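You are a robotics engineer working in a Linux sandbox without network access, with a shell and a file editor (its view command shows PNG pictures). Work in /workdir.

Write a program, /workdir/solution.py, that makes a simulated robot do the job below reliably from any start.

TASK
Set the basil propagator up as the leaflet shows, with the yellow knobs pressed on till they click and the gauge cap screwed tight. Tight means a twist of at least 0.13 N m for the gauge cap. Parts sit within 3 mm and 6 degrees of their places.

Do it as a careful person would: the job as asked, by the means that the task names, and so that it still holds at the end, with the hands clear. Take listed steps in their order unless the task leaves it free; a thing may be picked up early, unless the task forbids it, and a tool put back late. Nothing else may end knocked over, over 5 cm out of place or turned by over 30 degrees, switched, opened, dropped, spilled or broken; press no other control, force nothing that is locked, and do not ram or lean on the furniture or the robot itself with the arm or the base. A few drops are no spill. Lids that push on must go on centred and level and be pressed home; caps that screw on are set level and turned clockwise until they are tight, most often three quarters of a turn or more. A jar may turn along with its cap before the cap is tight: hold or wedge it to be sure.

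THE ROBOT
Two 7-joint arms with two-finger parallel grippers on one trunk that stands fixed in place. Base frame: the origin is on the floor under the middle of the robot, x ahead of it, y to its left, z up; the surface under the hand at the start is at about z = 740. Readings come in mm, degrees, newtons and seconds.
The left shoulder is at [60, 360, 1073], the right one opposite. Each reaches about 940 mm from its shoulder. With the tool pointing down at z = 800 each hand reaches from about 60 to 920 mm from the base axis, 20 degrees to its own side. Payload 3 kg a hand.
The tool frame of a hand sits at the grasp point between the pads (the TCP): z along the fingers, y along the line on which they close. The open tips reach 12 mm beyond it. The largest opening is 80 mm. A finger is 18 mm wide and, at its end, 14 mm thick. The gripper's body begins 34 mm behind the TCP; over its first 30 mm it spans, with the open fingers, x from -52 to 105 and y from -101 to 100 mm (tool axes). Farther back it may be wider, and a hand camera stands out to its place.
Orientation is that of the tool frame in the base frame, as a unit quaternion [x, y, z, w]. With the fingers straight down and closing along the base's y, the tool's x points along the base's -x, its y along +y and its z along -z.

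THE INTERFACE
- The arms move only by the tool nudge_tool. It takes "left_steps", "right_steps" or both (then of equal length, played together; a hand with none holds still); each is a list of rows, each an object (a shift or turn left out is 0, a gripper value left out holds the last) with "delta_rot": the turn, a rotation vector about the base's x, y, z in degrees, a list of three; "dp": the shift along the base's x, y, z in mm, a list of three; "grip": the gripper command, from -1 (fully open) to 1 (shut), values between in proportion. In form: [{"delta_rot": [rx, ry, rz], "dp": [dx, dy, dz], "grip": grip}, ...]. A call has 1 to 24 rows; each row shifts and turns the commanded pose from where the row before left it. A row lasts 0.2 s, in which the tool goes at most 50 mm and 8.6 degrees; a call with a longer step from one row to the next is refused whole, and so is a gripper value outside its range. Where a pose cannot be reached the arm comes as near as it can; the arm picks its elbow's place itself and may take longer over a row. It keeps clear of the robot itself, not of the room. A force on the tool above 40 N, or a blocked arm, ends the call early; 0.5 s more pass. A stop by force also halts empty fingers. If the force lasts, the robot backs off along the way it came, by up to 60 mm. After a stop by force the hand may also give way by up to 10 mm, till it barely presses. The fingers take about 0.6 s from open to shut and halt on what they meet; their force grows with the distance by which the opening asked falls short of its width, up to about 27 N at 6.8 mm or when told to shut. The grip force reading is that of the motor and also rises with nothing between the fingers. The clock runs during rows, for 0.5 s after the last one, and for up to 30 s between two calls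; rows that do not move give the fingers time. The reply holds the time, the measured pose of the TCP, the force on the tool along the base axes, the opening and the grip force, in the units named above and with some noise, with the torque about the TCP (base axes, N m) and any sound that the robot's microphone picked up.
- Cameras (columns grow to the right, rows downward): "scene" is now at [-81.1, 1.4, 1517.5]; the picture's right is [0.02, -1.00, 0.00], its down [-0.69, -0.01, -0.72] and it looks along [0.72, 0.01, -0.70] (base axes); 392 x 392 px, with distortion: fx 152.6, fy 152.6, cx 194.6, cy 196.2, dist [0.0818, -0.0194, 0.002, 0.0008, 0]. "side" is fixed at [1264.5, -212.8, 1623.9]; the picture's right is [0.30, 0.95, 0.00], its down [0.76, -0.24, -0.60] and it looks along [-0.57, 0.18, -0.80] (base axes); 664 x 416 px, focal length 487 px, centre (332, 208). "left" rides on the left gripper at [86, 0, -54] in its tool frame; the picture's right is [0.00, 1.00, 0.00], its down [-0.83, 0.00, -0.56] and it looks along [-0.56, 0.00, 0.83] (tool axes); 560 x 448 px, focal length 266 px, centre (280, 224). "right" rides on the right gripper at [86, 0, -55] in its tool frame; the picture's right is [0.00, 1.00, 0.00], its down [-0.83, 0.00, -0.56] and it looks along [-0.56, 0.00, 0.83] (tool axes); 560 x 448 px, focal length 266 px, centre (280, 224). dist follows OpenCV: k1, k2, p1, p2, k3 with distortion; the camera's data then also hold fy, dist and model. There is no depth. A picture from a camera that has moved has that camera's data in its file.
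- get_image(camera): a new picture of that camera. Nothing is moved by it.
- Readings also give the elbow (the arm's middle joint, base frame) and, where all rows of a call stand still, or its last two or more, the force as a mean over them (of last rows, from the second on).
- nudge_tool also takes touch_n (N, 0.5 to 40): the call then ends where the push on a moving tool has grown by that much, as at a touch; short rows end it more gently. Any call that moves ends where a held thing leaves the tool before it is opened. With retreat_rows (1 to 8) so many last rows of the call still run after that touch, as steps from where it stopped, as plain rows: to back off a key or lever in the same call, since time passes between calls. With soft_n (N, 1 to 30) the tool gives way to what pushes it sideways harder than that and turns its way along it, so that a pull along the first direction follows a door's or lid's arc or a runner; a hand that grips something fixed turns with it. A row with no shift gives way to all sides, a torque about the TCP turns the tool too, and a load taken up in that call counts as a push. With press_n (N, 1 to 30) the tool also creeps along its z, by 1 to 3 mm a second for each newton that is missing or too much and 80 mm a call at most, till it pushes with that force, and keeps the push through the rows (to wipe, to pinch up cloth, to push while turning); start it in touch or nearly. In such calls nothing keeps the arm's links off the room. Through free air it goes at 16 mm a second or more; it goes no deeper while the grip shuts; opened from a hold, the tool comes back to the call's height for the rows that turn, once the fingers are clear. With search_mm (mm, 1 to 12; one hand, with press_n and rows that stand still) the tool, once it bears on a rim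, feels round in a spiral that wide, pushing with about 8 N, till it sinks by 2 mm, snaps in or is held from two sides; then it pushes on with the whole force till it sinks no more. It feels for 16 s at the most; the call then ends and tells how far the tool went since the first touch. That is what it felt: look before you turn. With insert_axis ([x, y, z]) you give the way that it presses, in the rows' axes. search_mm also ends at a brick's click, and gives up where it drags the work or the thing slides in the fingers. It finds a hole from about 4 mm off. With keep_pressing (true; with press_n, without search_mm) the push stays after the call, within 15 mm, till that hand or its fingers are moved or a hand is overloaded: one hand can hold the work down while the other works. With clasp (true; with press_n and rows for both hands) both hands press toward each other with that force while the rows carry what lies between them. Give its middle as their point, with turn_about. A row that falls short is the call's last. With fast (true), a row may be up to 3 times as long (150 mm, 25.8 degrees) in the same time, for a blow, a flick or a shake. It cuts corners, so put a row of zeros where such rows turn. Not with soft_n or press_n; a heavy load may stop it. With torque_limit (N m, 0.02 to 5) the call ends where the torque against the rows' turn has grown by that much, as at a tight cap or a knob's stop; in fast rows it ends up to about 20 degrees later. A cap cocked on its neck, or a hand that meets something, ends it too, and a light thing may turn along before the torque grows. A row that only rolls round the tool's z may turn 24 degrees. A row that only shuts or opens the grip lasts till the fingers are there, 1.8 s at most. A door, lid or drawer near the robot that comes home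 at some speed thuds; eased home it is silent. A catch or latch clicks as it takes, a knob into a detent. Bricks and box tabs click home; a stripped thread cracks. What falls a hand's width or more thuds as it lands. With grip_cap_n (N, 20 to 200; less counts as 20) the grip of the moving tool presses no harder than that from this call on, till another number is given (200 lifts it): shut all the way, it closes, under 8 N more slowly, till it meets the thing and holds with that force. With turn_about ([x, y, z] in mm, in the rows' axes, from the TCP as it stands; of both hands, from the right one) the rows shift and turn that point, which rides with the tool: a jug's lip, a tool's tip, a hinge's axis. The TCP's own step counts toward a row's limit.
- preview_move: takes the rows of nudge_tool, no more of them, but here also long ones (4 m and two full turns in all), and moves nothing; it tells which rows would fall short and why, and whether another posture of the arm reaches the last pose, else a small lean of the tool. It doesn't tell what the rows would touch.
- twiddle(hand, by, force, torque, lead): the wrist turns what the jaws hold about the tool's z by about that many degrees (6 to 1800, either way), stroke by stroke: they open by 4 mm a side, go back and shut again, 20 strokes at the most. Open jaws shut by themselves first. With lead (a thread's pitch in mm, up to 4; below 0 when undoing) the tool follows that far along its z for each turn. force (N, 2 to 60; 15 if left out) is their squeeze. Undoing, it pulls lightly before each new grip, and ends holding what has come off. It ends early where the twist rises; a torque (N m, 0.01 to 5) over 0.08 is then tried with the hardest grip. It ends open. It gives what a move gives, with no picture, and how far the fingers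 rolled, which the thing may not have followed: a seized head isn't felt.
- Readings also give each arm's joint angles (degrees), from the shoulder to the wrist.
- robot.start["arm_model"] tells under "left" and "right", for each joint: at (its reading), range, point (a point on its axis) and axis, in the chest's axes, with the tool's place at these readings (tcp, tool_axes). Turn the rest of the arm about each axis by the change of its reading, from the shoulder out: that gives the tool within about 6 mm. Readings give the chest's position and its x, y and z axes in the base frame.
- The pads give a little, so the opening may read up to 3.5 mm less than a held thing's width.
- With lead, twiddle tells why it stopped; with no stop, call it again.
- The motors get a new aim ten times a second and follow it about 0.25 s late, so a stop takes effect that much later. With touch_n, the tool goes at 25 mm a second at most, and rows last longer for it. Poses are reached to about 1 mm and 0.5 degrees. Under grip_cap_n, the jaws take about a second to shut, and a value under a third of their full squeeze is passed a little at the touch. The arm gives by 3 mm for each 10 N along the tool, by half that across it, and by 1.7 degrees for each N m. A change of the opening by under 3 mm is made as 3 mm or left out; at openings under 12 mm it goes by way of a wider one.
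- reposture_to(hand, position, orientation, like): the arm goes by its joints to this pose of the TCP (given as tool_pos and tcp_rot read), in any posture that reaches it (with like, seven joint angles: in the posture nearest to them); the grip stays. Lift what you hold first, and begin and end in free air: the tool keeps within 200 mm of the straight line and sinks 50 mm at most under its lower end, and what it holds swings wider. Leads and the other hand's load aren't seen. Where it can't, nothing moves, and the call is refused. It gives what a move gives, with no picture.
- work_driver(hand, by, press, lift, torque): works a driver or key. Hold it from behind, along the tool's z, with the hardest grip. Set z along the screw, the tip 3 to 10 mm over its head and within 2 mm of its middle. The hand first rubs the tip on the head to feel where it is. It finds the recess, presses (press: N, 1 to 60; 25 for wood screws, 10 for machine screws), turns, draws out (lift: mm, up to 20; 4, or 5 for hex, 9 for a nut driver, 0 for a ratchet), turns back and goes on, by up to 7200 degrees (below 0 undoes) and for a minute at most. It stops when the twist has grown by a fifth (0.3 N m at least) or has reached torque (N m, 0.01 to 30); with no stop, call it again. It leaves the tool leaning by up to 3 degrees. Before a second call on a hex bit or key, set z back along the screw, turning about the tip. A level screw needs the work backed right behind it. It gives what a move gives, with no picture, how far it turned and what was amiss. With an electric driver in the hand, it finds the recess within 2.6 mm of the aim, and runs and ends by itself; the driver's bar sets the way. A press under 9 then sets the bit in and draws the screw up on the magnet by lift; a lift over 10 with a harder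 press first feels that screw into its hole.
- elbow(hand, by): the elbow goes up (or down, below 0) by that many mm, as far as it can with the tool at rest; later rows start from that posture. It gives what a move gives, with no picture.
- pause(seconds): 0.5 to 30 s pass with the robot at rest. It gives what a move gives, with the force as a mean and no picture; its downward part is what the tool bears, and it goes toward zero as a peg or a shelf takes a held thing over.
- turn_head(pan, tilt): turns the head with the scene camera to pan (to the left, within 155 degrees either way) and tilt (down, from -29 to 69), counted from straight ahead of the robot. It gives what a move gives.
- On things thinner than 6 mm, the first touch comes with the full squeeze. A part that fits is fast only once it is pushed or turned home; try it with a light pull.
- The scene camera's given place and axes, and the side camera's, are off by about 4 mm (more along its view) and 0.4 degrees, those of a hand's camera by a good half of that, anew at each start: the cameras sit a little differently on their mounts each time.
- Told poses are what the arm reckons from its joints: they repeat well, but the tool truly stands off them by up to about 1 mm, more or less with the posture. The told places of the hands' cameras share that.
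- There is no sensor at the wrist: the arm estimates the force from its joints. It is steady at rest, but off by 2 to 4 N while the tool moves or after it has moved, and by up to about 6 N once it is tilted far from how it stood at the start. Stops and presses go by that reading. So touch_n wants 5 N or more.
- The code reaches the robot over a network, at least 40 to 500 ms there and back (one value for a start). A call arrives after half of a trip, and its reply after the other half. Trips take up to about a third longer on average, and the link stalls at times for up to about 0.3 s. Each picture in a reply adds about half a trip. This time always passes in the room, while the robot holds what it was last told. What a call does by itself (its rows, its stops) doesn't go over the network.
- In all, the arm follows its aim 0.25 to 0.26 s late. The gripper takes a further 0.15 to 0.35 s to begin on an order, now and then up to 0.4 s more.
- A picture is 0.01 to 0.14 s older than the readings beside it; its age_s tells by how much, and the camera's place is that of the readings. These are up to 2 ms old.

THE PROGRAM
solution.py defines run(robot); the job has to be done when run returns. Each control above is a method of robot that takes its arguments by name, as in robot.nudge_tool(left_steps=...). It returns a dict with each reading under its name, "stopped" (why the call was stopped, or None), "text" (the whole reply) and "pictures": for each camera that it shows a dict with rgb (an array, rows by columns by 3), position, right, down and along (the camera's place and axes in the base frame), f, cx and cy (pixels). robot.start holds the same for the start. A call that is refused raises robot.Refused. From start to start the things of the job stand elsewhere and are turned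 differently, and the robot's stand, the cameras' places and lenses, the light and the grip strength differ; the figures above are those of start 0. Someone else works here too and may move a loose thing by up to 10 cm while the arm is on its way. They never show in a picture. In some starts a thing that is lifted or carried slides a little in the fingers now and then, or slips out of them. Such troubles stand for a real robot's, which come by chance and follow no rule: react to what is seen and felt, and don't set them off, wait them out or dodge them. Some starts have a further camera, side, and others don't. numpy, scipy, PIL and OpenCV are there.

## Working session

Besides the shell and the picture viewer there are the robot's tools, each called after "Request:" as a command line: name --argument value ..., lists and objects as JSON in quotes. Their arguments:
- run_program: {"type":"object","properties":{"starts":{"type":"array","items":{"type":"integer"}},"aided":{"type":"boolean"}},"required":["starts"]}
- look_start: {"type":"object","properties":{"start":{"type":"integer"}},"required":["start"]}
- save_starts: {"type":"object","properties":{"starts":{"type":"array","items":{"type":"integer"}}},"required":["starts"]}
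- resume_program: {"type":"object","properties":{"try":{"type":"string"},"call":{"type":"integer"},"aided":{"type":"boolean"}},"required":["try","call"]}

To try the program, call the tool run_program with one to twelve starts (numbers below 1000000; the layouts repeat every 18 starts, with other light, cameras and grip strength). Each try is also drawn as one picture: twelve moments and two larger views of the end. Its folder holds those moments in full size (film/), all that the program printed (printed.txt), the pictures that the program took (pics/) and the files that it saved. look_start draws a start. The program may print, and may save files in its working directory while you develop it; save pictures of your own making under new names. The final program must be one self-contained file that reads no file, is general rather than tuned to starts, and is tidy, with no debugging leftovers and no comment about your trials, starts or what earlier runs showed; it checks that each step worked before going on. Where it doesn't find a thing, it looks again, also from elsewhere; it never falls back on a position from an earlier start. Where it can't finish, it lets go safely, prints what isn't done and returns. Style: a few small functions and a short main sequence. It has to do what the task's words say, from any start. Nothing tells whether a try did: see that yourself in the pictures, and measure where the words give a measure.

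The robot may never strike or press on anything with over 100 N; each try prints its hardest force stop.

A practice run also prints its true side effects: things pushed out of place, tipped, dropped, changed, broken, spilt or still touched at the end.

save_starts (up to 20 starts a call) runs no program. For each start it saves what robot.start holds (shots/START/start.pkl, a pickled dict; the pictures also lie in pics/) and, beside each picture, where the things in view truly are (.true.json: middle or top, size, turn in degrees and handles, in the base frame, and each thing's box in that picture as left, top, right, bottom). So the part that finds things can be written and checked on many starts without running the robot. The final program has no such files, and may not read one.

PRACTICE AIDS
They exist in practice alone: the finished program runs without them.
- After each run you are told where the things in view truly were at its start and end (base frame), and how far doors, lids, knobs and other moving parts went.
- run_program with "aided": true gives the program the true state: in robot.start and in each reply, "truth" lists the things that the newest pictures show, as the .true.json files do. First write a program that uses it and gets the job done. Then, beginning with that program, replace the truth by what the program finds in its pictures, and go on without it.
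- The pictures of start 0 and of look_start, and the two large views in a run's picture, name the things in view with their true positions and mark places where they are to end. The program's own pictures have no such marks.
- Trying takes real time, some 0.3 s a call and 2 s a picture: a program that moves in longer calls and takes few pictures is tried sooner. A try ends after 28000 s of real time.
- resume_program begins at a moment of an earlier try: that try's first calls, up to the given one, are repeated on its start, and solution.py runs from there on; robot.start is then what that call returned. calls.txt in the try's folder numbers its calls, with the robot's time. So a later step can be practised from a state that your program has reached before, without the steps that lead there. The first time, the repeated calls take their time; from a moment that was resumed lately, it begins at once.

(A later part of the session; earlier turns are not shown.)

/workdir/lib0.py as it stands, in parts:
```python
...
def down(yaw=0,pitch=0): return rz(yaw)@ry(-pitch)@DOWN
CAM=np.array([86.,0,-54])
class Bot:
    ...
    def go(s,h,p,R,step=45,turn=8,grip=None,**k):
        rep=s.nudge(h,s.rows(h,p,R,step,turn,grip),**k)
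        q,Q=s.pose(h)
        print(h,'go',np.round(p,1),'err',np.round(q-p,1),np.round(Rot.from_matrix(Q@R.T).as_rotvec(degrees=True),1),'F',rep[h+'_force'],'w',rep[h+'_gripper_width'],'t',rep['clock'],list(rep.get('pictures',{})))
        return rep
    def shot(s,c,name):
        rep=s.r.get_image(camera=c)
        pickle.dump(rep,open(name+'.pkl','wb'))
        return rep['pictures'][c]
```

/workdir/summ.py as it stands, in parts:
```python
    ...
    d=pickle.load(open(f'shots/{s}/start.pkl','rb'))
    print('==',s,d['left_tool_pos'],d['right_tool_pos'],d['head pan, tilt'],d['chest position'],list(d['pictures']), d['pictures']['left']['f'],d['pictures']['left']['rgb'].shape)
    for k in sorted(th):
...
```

View /workdir/v/leaf3.png

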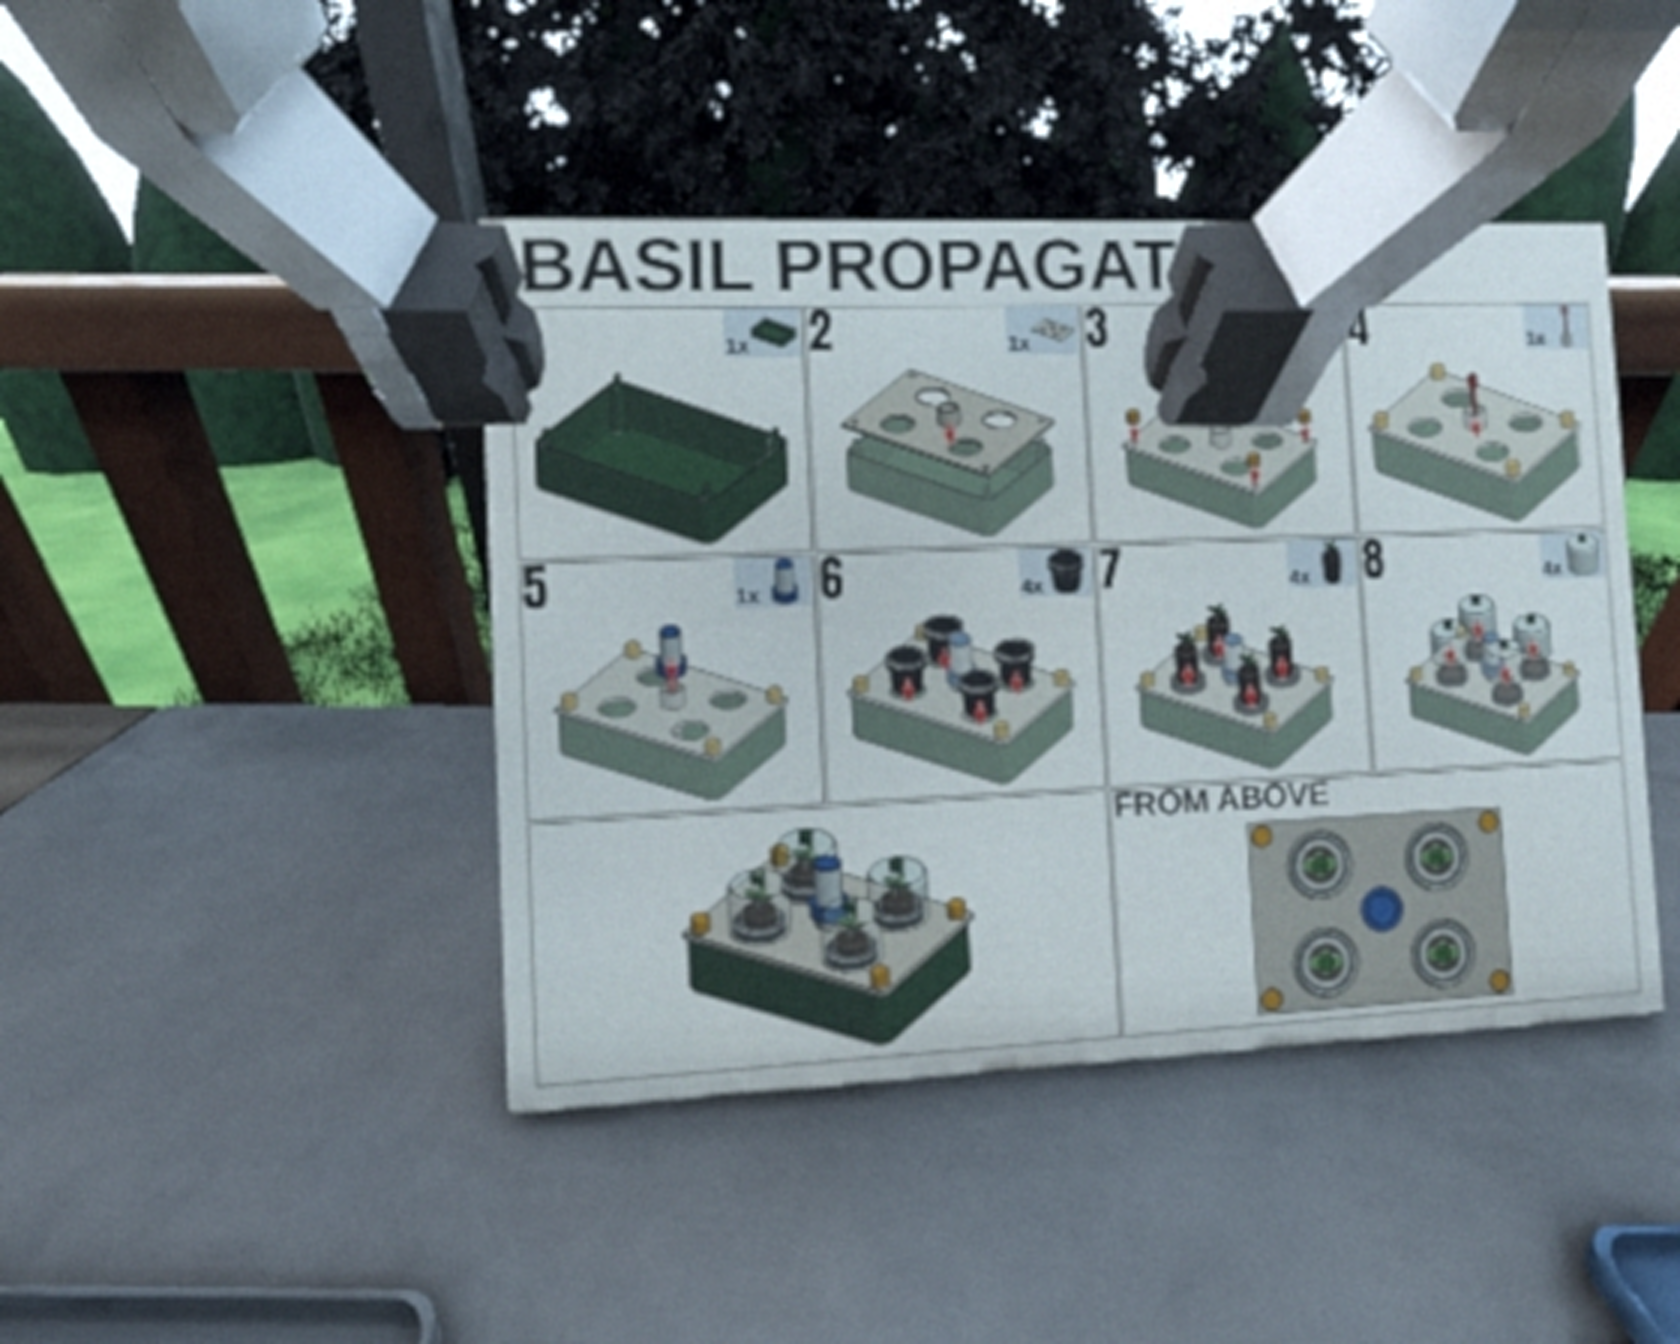

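```bash
cd /workdir; cat >> lib0.py <<'E'
def look(b,h,c,yaw,pitch,name,**k):
    R=down(yaw,pitch)
    b.go(h,np.array(c)-R@CAM,R,**k)
    return b.shot(h,name)
E
cat lib0.py > solution.py; cat >> solution.py <<'E'
def run(robot):
    b=Bot(robot)
    b.go('right',[520,-130,1000],down())
    R=down(-90,56)
    b.go('left',[520,200,1050],down(-45,20))
    look(b,'left',[520,190,1040],-90,56,'hand0')
    for i,y in enumerate([45,90,135]):
        b.go('right',[520,-130,1000],down(y))
        b.shot('left',f'hand{i+1}')
    b.go('right',[520,-130,1000],down(90),grip=1)
    b.shot('left','hand4')
    b.go('right',[520,-130,1000],down(0))
    b.go('right',[520,-130,1000],down(-90))
    b.shot('left','hand5')
    b.go('right',[500,-320,1000],down(0),grip=-1)
    b.go('left',[560,290,1000],down(0,20))
    look(b,'left',[540,290,920],0,0,'deck0')
    look(b,'left',[620,290,930],0,-30,'deck1')
    look(b,'left',[520,290,800],0,50,'deck2')
    look(b,'left',[600,290,900],0,30,'deck3')
    look(b,'left',[730,295,830],0,50,'cap0')
    look(b,'left',[720,290,920],0,5,'cap1')
    b.go('left',[560,200,1000],down(0,0))
    b.go('right',[450,-320,950],down(0,30))
    look(b,'right',[500,-265,790],0,50,'pots0')
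    look(b,'right',[500,-350,790],0,50,'pots1')
    look(b,'right',[540,-265,880],0,10,'pots2')
    look(b,'right',[540,-350,880],0,10,'pots3')
    look(b,'right',[610,-300,950],0,-30,'pots4')
    b.go('left',[500,350,1000],down(0,0))
    look(b,'right',[540,-28,980],0,0,'tank0')
    look(b,'right',[520,-90,880],0,0,'tank1')
    look(b,'right',[480,-90,830],0,50,'tank2')
    look(b,'right',[500,-300,1000],0,0,'pots5')
E
```

```text
(no output)
```

Request:
run_program --starts '[0]'

```text
start 0: the program ran to its end; ended at 80 s after 50 calls; force stops 0; side effects: none; picture: runs/004_start0/film.png
truly, at the start (base frame, mm): propagator tank middle [698.0, -28.0, 778.0], turned -175.0 degrees; planting deck middle [670.0, 291.0, 758.0], turned -90.0 degrees; level float middle [850.0, 341.0, 796.0], turned -90.0 degrees; seedling pot middle [633.0, -224.0, 766.0], turned -89.0 degrees; basil seedling middle [635.0, -306.0, 780.0], turned -179.0 degrees; clear dome middle [637.0, -391.0, 776.0], turned -89.0 degrees; seedling pot middle [711.0, -223.0, 766.0], turned -89.0 degrees; basil seedling middle [713.0, -305.0, 780.0], turned -144.0 degrees; clear dome middle [715.0, -390.0, 776.0], turned -89.0 degrees; seedling pot middle [789.0, -221.0, 766.0], turned -89.0 degrees; basil seedling middle [791.0, -303.0, 780.0], turned -109.0 degrees; clear dome middle [792.0, -388.0, 776.0], turned -89.0 degrees; seedling pot middle [867.0, -219.0, 766.0], turned -89.0 degrees; basil seedling middle [869.0, -301.0, 780.0], turned -74.0 degrees; clear dome middle [870.0, -386.0, 776.0], turned -89.0 degrees; locking knob middle [813.0, 418.0, 751.0], turned -135.0 degrees
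truly, at the end (base frame, mm): propagator tank middle [698.0, -28.0, 778.0], turned -175.0 degrees; planting deck middle [670.0, 291.0, 758.0], turned -90.0 degrees; level float middle [850.0, 341.0, 796.0], turned -90.0 degrees; seedling pot middle [633.0, -224.0, 766.0], turned -89.0 degrees; basil seedling middle [635.0, -306.0, 780.0], turned -179.0 degrees; clear dome middle [637.0, -391.0, 776.0], turned -89.0 degrees; seedling pot middle [711.0, -223.0, 766.0], turned -89.0 degrees; basil seedling middle [713.0, -305.0, 780.0], turned -144.0 degrees; clear dome middle [715.0, -390.0, 776.0], turned -89.0 degrees; seedling pot middle [789.0, -221.0, 766.0], turned -89.0 degrees; basil seedling middle [791.0, -303.0, 780.0], turned -109.0 degrees; clear dome middle [792.0, -388.0, 776.0], turned -89.0 degrees; seedling pot middle [867.0, -219.0, 766.0], turned -89.0 degrees; basil seedling middle [869.0, -301.0, 780.0], turned -74.0 degrees; clear dome middle [870.0, -386.0, 776.0], turned -89.0 degrees; locking knob middle [813.0, 418.0, 751.0], turned -135.0 degrees
130 1000] err [0.3 0.  0. ] [0.  0.2 0.2] F [0.8, 0.6, 0.8] w 80.0 t 13.3 []
right go [ 520 -130 1000] err [0.2 0.  0.1] [ 0.1 -0.3  0.1] F [0.3, -0.2, -0.2] w 80.0 t 15.8 []
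right go [ 520 -130 1000] err [ 0.3 -0.5 -0.7] [ 0.   0.2 -0.3] F [0.4, -0.9, -1.8] w 0.0 t 18.3 []
right go [ 520 -130 1000] err [ 0.2 -0.5  0.8] [-0.1 -0.2  0.3] F [-0.3, -0.6, 0.2] w 0.0 t 22.0 []
right go [ 520 -130 1000] err [-0.1 -0.1 -0.6] [-0.   0.2 -0.3] F [1.1, -1.1, 1.2] w 0.0 t 25.3 []
right go [ 500 -320 1000] err [-0.9 -0.3  0.5] [0.3 0.1 0.5] F [0.1, -0.7, 0.2] w 80.0 t 29.0 []
left go [ 560  290 1000] err [-0.2 -0.8 -0.3] [-0.2  0.1 -0.2] F [1.0, -1.4, 3.5] w 80.0 t 32.2 []
left go [626. 290. 866.] err [ 0.5  0.  -1.1] [-0.1  0.   0.1] F [0.3, 0.4, 1.9] w 80.0 t 34.0 []
left go [667.5 290.  840.2] err [-1.   0.   1.1] [-0.1  0.   0. ] F [0.7, -2.0, 3.1] w 80.0 t 36.2 []
left go [616.6 290.  831.2] err [ 0.9  0.4 -0.2] [ 0.4 -0.1 -0.1] F [0.1, 2.7, 1.1] w 80.0 t 41.5 []
left go [701.5 290.  896.2] err [-0.8 -0.6 -0.6] [-0.  -0.1  0.1] F [1.8, 1.7, 0.2] w 80.0 t 44.1 []
left go [826.6 295.  861.2] err [0.2 0.2 0.5] [0.  0.3 0.3] F [-0.9, 1.4, 1.3] w 80.0 t 46.1 []
left go [810.4 290.  873.7] err [ 1.2  0.  -0.1] [-0.1 -0.  -0. ] F [0.8, 1.1, 0.1] w 80.0 t 49.4 []
left go [ 560  200 1000] err [ 0.1 -0.8 -0.1] [-0.2 -0.3 -0.1] F [1.5, 1.6, 2.1] w 80.0 t 52.4 []
right go [ 450 -320  950] err [-0.2  0.   0.2] [-0.2 -0.  -0.2] F [1.7, 2.4, -2.1] w 80.0 t 54.0 []
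right go [ 596.6 -265.   821.2] err [ 1.2 -0.2 -0.6] [ 0.  -0.1  0. ] F [1.8, 1.7, -1.2] w 80.0 t 58.3 []
right go [ 596.6 -350.   821.2] err [-0.6  0.7  0.6] [ 0.1 -0.1  0.2] F [2.4, 2.3, -3.0] w 80.0 t 60.2 []
right go [ 634.1 -265.   841.8] err [ 0.2 -0.6 -0.4] [0.1 0.4 0. ] F [0.1, -0.3, 0.6] w 80.0 t 62.8 []
right go [ 634.1 -350.   841.8] err [0.1 0.6 0.2] [ 0.2 -0.3  0. ] F [-0.7, 1.3, -0.2] w 80.0 t 64.5 []
right go [ 657.5 -300.   860.2] err [ 0.  -0.2 -0.5] [-0.4  0.3  0.1] F [-1.6, -2.7, -0.3] w 80.0 t 67.0 []
left go [ 500  350 1000] err [-0.7  0.5  0.3] [-0.1  0.1 -0.3] F [-0.5, -1.6, 0.1] w 80.0 t 69.1 []
right go [626. -28. 926.] err [ 0.5  0.7 -0.5] [-0.1  0.1  0. ] F [0.6, -2.0, -0.6] w 80.0 t 71.3 []
right go [606. -90. 826.] err [-0.3  0.  -0.4] [-0.1 -0.1  0.1] F [-0.9, 0.3, 0.6] w 80.0 t 73.4 []
right go [576.6 -90.  861.2] err [-0.3 -0.2  1. ] [-0.1 -0.2  0.2] F [3.2, 2.1, -2.6] w 80.0 t 76.2 []
right go [ 586. -300.  946.] err [-0.4  0.1 -0.5] [ 0.5  0.2 -0.3] F [1.9, 0.2, 0.1] w 80.0 t 78.8 []
```

```bash
cd /workdir; cat > mont.py <<'E'
import pickle,cv2,numpy as np,sys
def load(run,n):
    d=pickle.load(open(f'runs/{run}/{n}.pkl','rb'))
    return list(d['pictures'].values())[0]
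def mont(run,names,out,cols=2,fx=1.5,flip=True):
    ims=[]
    for n in names:
        im=load(run,n)['rgb'][:,:,::-1]
        if flip: im=im[::-1,::-1]
        im=cv2.resize(im,None,fx=fx,fy=fx,interpolation=cv2.INTER_CUBIC)
        cv2.putText(im,n,(5,25),0,0.8,(0,0,255),2); ims.append(im)
    while len(ims)%cols: ims.append(ims[0]*0)
    cv2.imwrite(out,np.vstack([np.hstack(ims[i:i+cols]) for i in range(0,len(ims),cols)]))
if __name__=='__main__':
    mont(sys.argv[1],sys.argv[4:],'v/m.png',int(sys.argv[2]),float(sys.argv[3]))
E
python3 -c "
from mont import *
r='004_start0'
mont(r,[f'hand{i}' for i in range(6)],'v/hand.png',3,1.1)
mont(r,['deck0','deck1','deck2','cap0','cap1','deck3'],'v/deck.png',3,1.15)
mont(r,['pots0','pots1','pots2','pots3','pots4','tank1'],'v/pots.png',3,1.15)
"
```

```text
(no output)
```

View /workdir/v/hand.png

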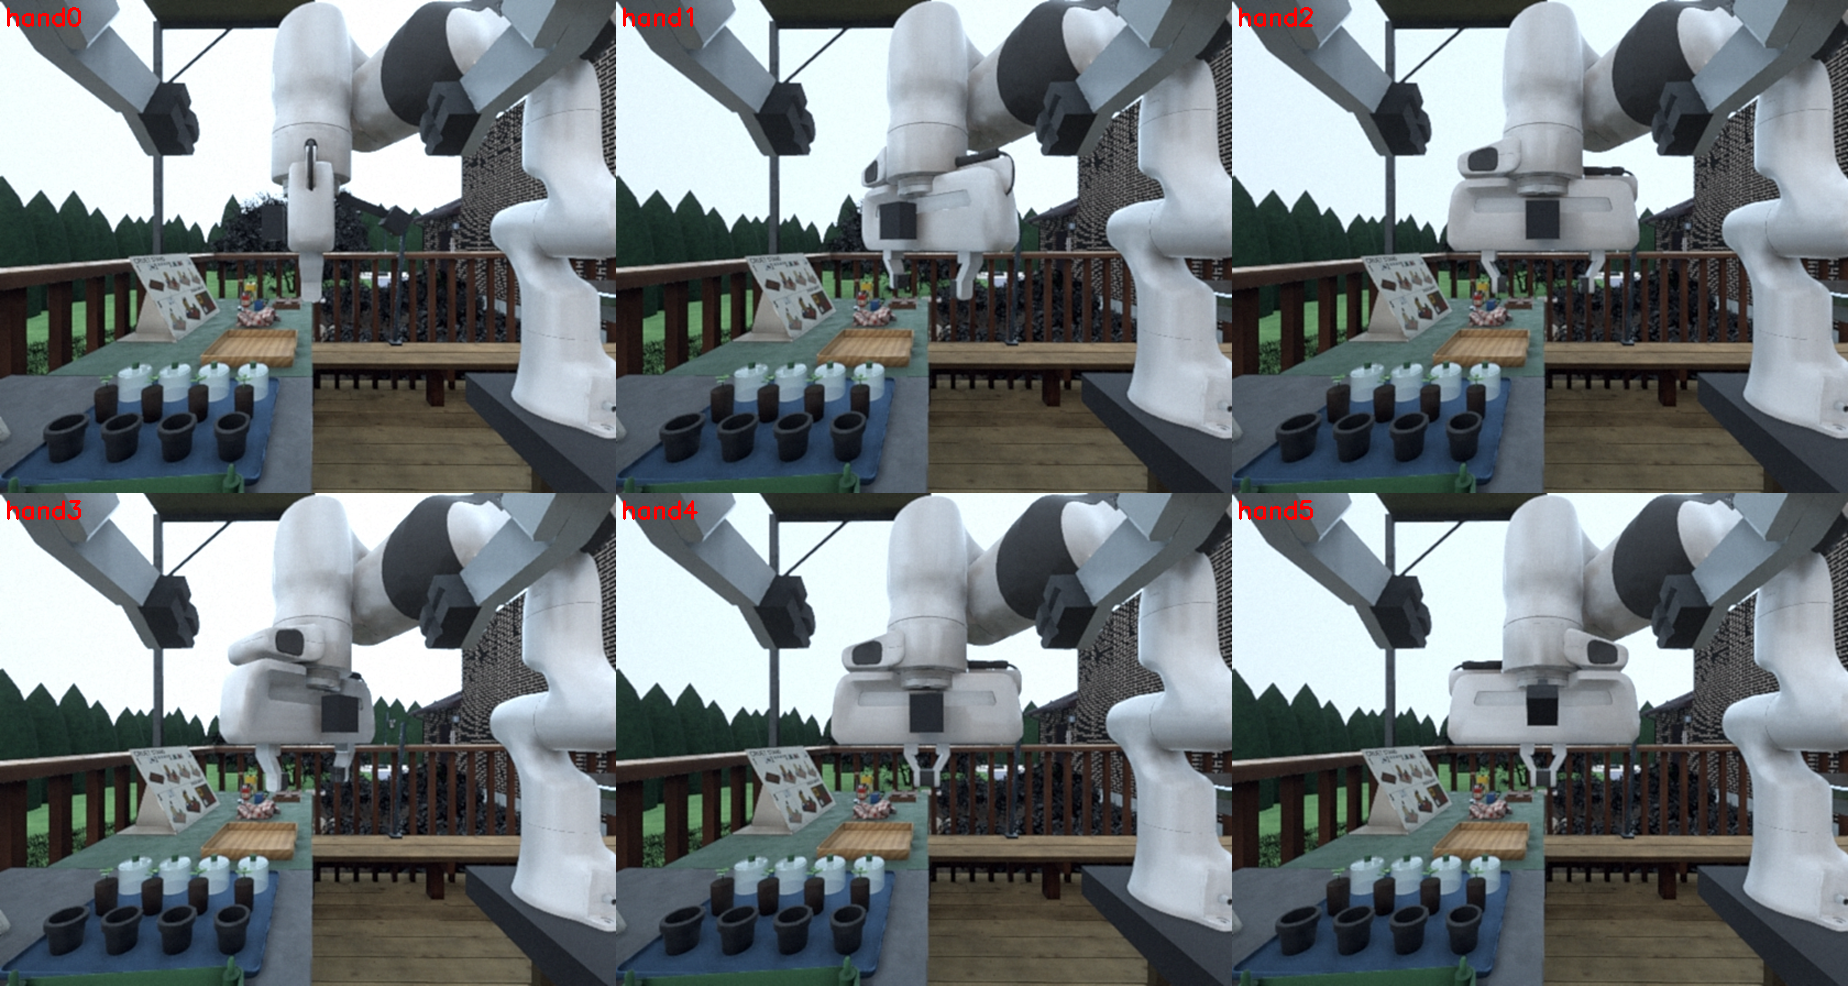

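View /workdir/v/deck.png

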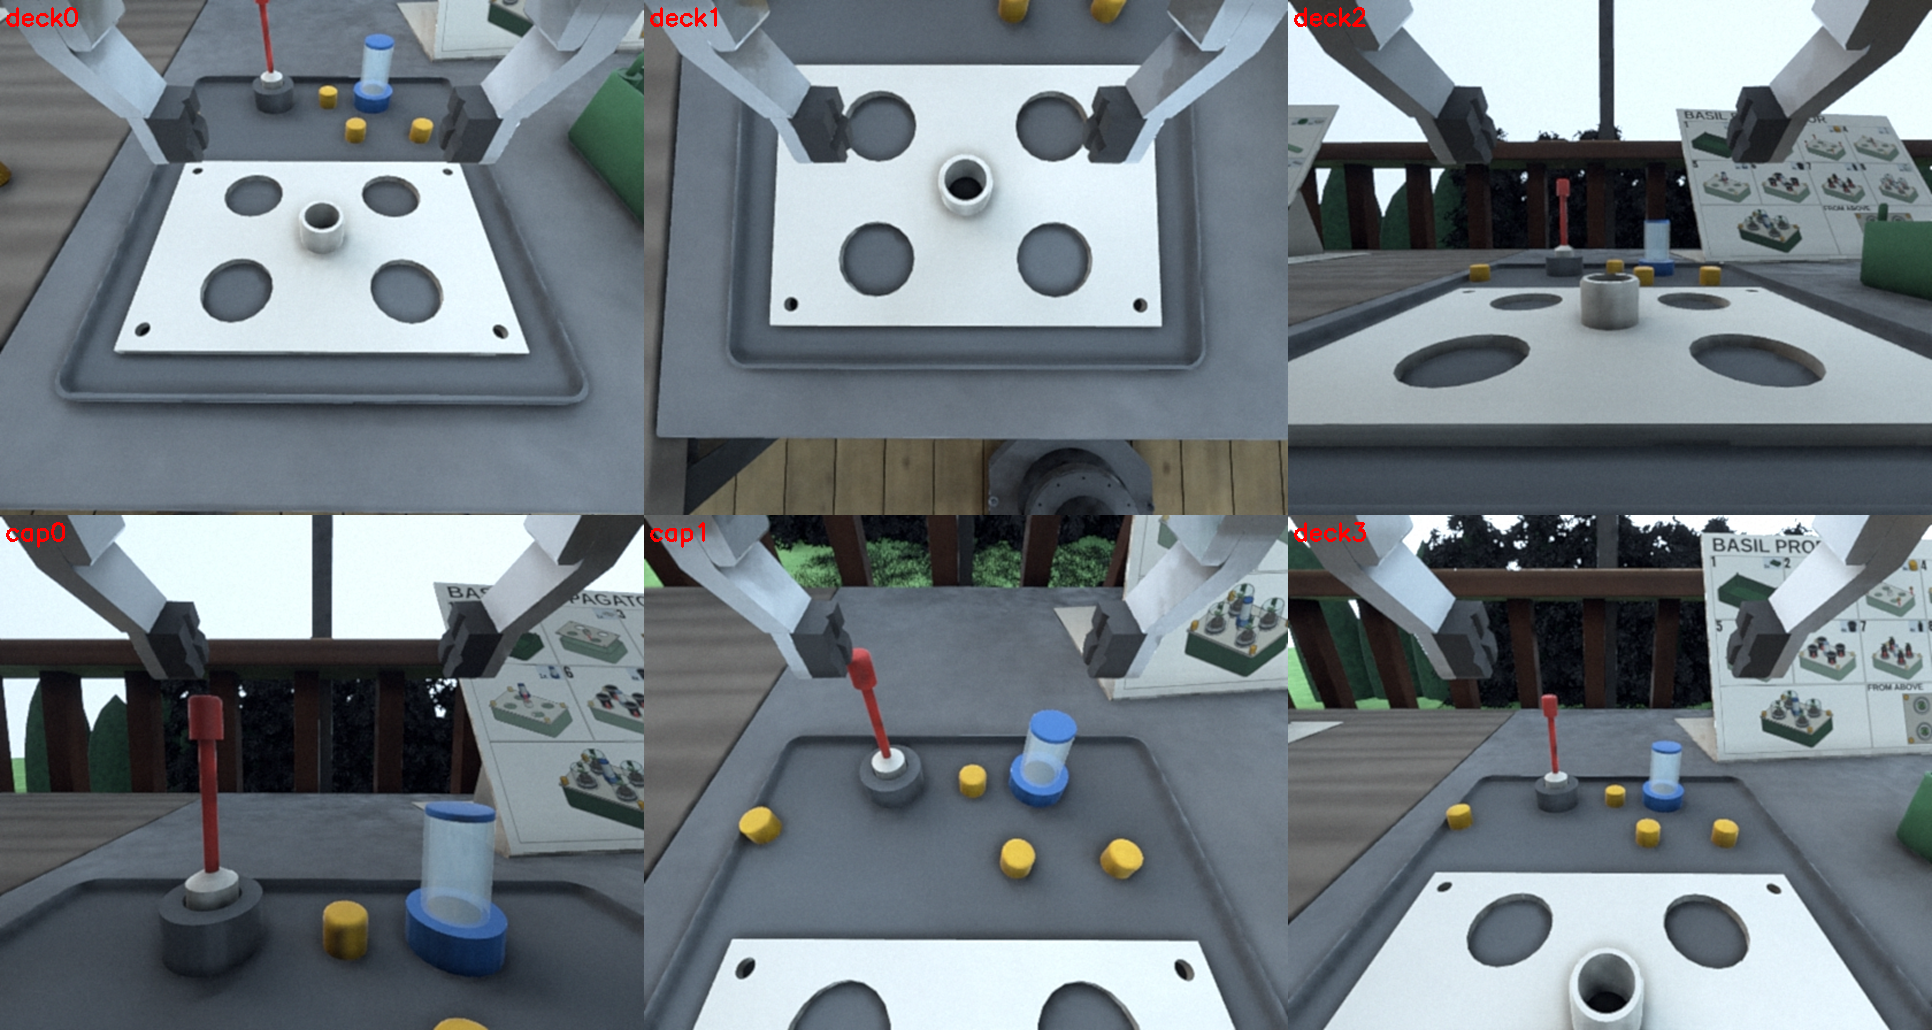

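View /workdir/v/pots.png

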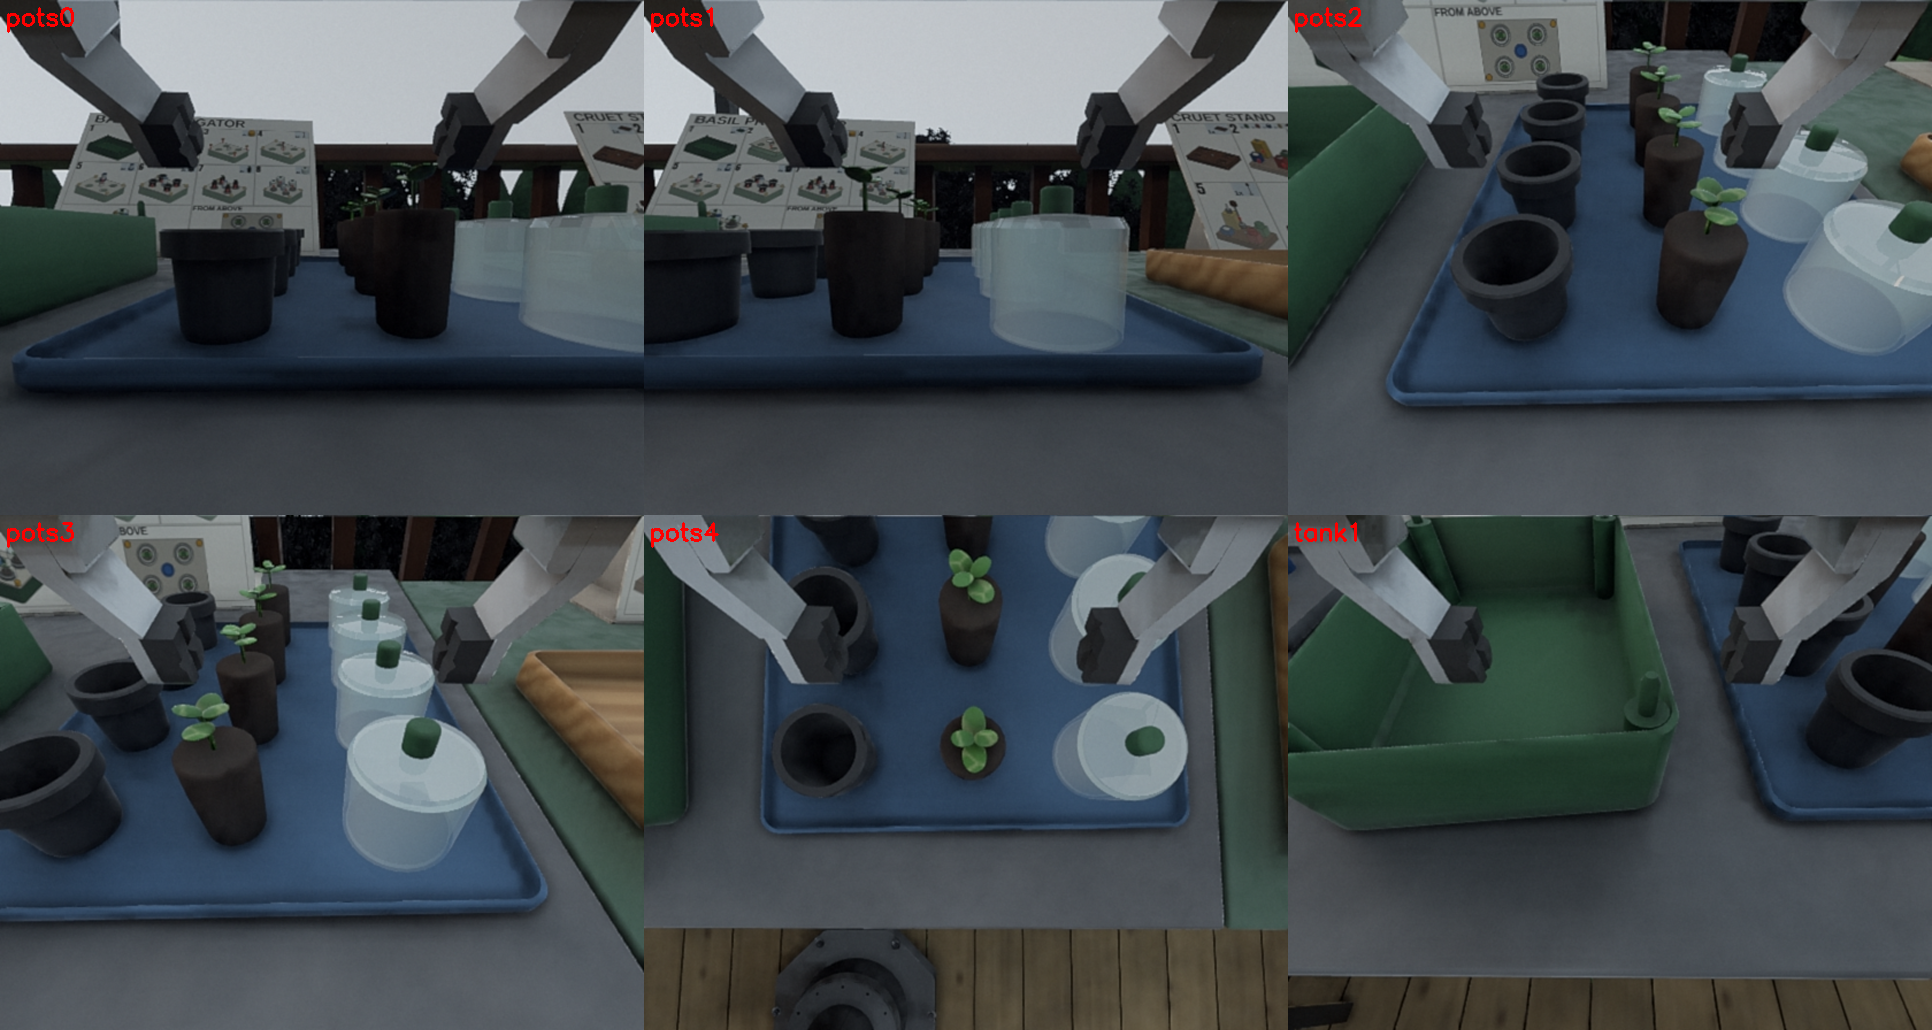

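```bash
cd /workdir; cat > meas.py <<'E'
from mont import *
def proj(p,X):
    d=np.asarray(X,float)-p['position']
    z=d@p['along']
    return np.stack([p['cx']+p['f']*(d@p['right'])/z,p['cy']+p['f']*(d@p['down'])/z],-1)
def plane(p,o,eu,ev,ur,vr,s=6,grid=10,gain=None):
    u=np.arange(ur[0],ur[1],1/s); v=np.arange(vr[1],vr[0],-1/s)
    U,V=np.meshgrid(u,v)
    X=np.array(o,float)+U[...,None]*np.array(eu,float)+V[...,None]*np.array(ev,float)
    q=proj(p,X).astype(np.float32)-0.5
    im=cv2.remap(np.ascontiguousarray(p['rgb'][:,:,::-1]),q[...,0],q[...,1],cv2.INTER_CUBIC)
    if gain: im=(255*(im/255.)**gain).astype(np.uint8)
    ov=im.copy()
    for a in range(int(np.ceil(ur[0]/grid))*grid,ur[1],grid):
        x=int(round((a-ur[0])*s)); cv2.line(ov,(x,0),(x,9999),(0,255,255),1); cv2.putText(im,str(a),(x+2,12),0,0.4,(0,0,255),1);cv2.putText(ov,str(a),(x+2,12),0,0.4,(0,0,255),1)
    for a in range(int(np.ceil(vr[0]/grid))*grid,vr[1],grid):
        y=int(round((vr[1]-a)*s)); cv2.line(ov,(0,y),(9999,y),(0,255,255),1); cv2.putText(im,str(a),(2,y-2),0,0.4,(0,0,255),1);cv2.putText(ov,str(a),(2,y-2),0,0.4,(0,0,255),1)
    return cv2.addWeighted(im,0.7,ov,0.3,0)
def vert(p,xy,ur,zr,**k):
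    d=np.array([xy[0],xy[1],0.])-p['position']; d[2]=0; d/=np.linalg.norm(d)
    return plane(p,[xy[0],xy[1],0],[d[1],-d[0],0],[0,0,1],ur,zr,**k)
def hcat(ims):
    H=max(i.shape[0] for i in ims)
    return np.hstack([np.pad(i,((0,H-i.shape[0]),(0,4),(0,0))) for i in ims])
def ray(p,u,v): return p['along']+p['right']*(u-p['cx'])/p['f']+p['down']*(v-p['cy'])/p['f']
def onz(p,u,v,z):
    r=ray(p,u,v); return p['position']+r*(z-p['position'][2])/r[2]
E
python3 -c "
from meas import *
r='004_start0'
a=plane(load(r,'hand0'),[520,-130,1000],[-1,0,0],[0,0,1],(-70,120),(-25,135),s=4,gain=0.6)
b=plane(load(r,'hand2'),[520,-130,1000],[-1,0,0],[0,0,1],(-120,120),(-25,135),s=4,gain=0.6)
c=plane(load(r,'hand4'),[520,-130,1000],[-1,0,0],[0,0,1],(-40,40),(-25,135),s=4,gain=0.6)
cv2.imwrite('v/a.png',hcat([a,b,c]))
p=load(r,'cap0')
c=onz(load(r,'cap1'),559.5-(1039-644)/1.15,447.5-(775-515)/1.15,758); print(c)
ims=[vert(p,(850,341),(-25,25),(735,855),s=7,gain=0.7),vert(p,c,(-25,25),(735,855),s=7,gain=0.7),vert(load(r,'pots0'),(633,-224),(-30,30),(735,855),s=7,gain=0.5),vert(load(r,'pots0'),(635,-306),(-25,25),(735,855),s=7,gain=0.5),vert(load(r,'pots1'),(637,-391),(-35,35),(735,855),s=7,gain=0.7)]
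cv2.imwrite('v/b.png',hcat(ims))
"
```

```text
[851.90515664 240.50078164 758.        ]
```

View /workdir/v/a.png

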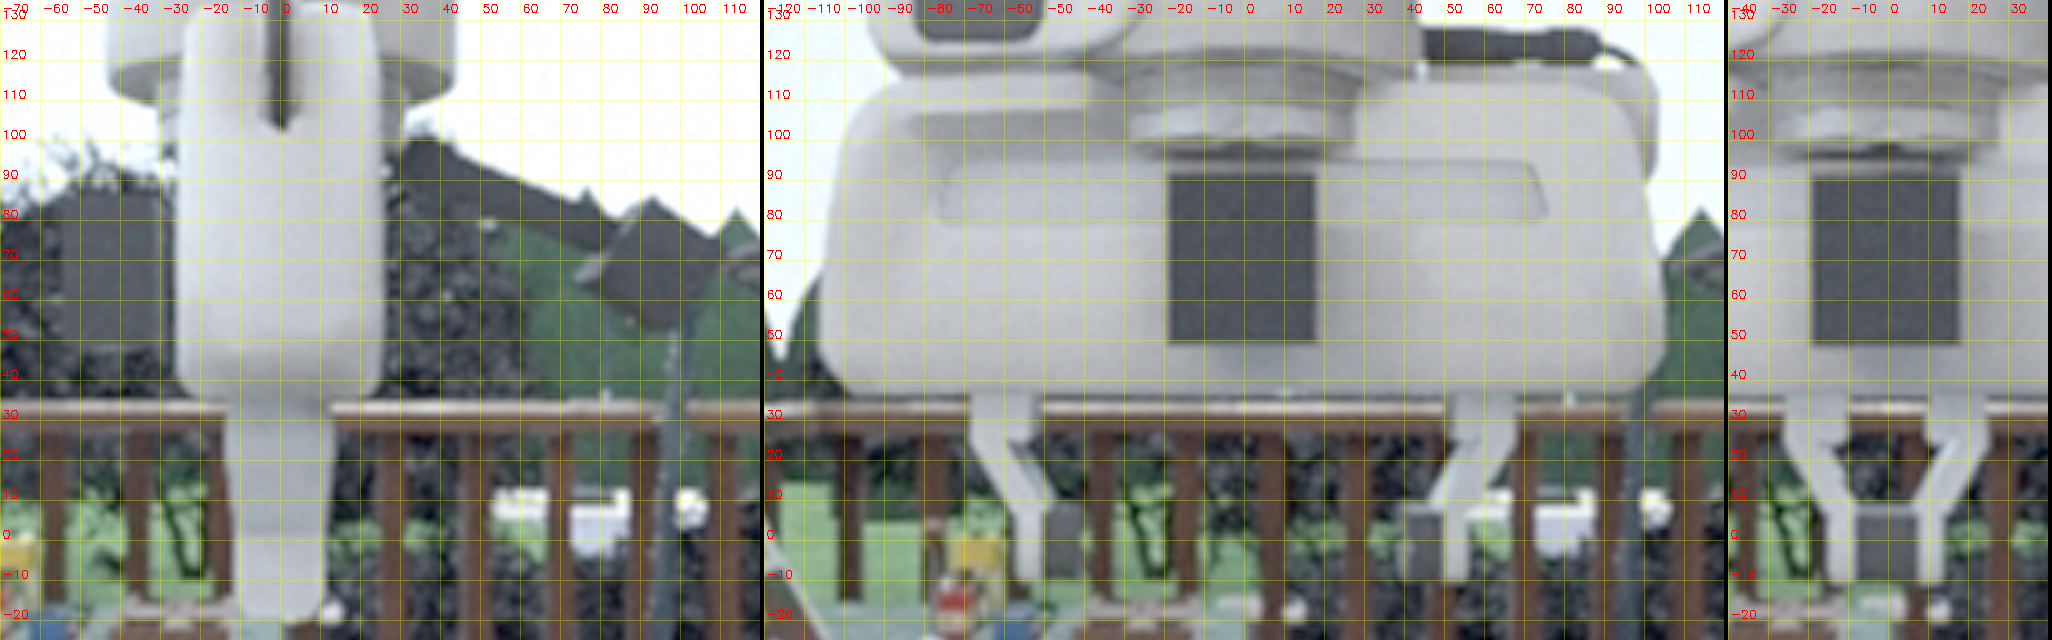

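View /workdir/v/b.png

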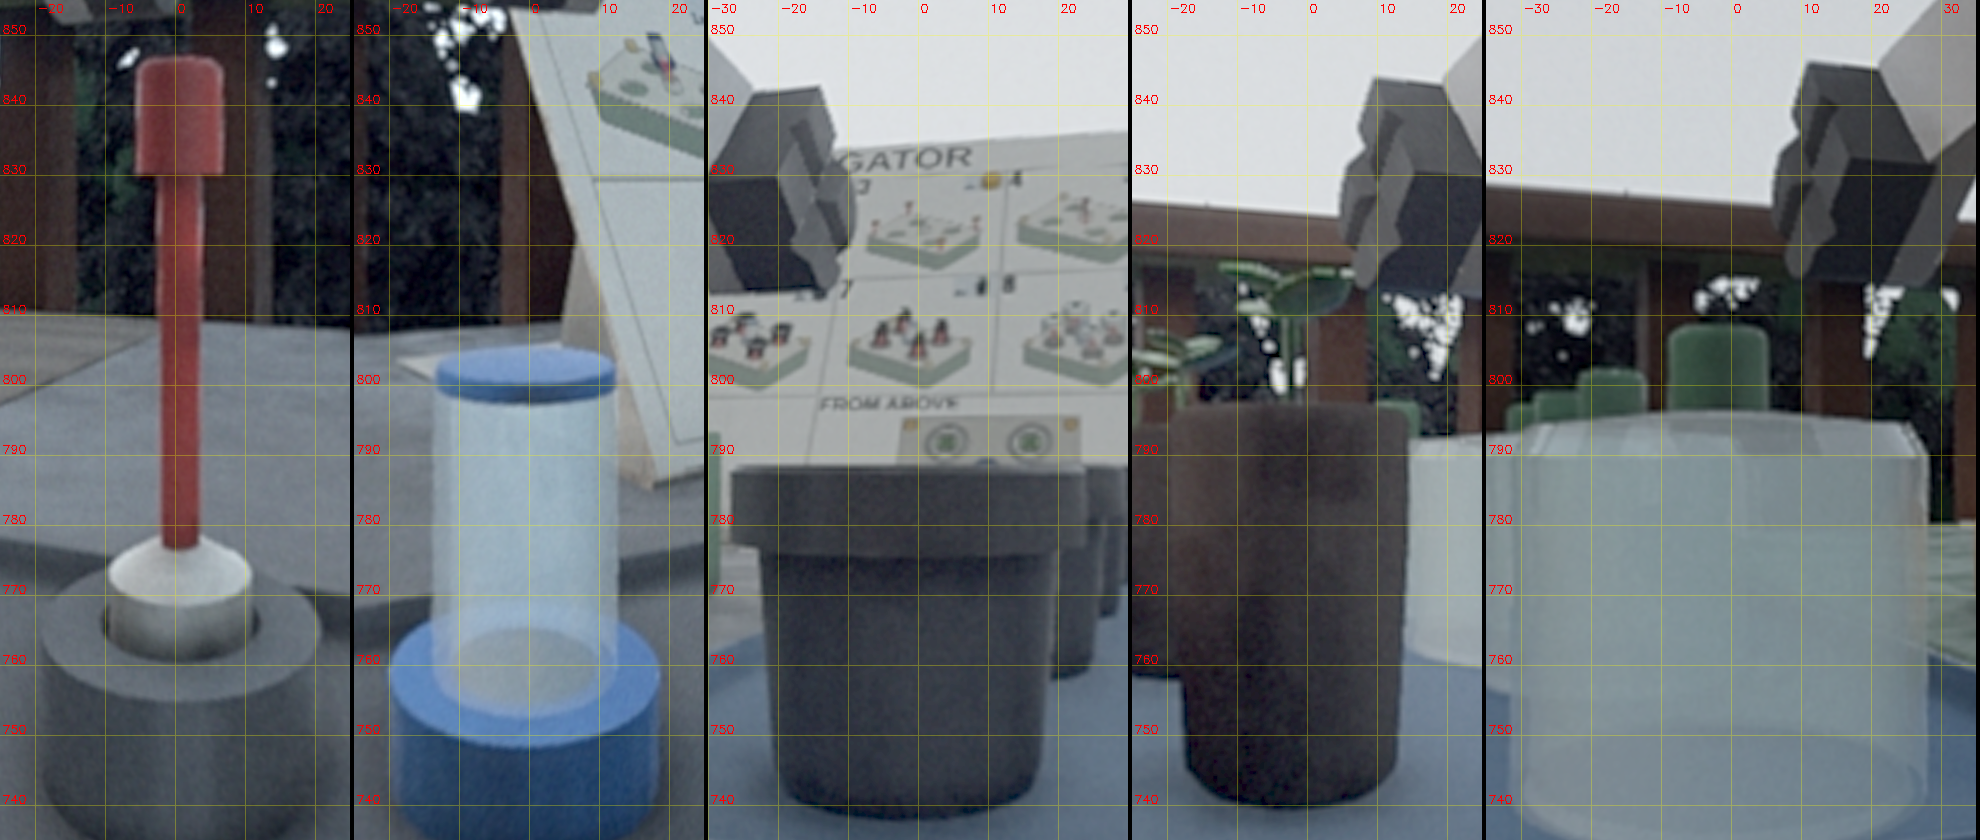

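```bash
cd /workdir; python3 -c "
from meas import *
r='004_start0'
a=plane(load(r,'deck1'),[670,291,748],[0,-1,0],[1,0,0],(-125,125),(-90,90),s=5)
b=vert(load(r,'deck2'),(670,291),(-25,25),(735,790),s=10)
c=plane(load(r,'pots4'),[633,-224,789],[0,-1,0],[1,0,0],(-35,35),(-35,35),s=6,gain=0.5)
cv2.imwrite('v/a.png',hcat([a,np.vstack([b,np.pad(c,((0,0),(0,80),(0,0)))])]))
t=np.radians(-175); ex=[np.cos(t),np.sin(t),0]; ey=[-np.sin(t),np.cos(t),0]
a=plane(load(r,'tank0'),[698,-28,800],ex,ey,(-125,125),(-90,90),s=5,gain=0.6)
P=np.array([698,-28,0])+np.array(ex)*103+np.array(ey)*68
b=vert(load(r,'tank2'),P,(-25,25),(735,825),s=10,gain=0.6)
cv2.imwrite('v/b.png',hcat([a,b]))
"
```

```text
(no output)
```

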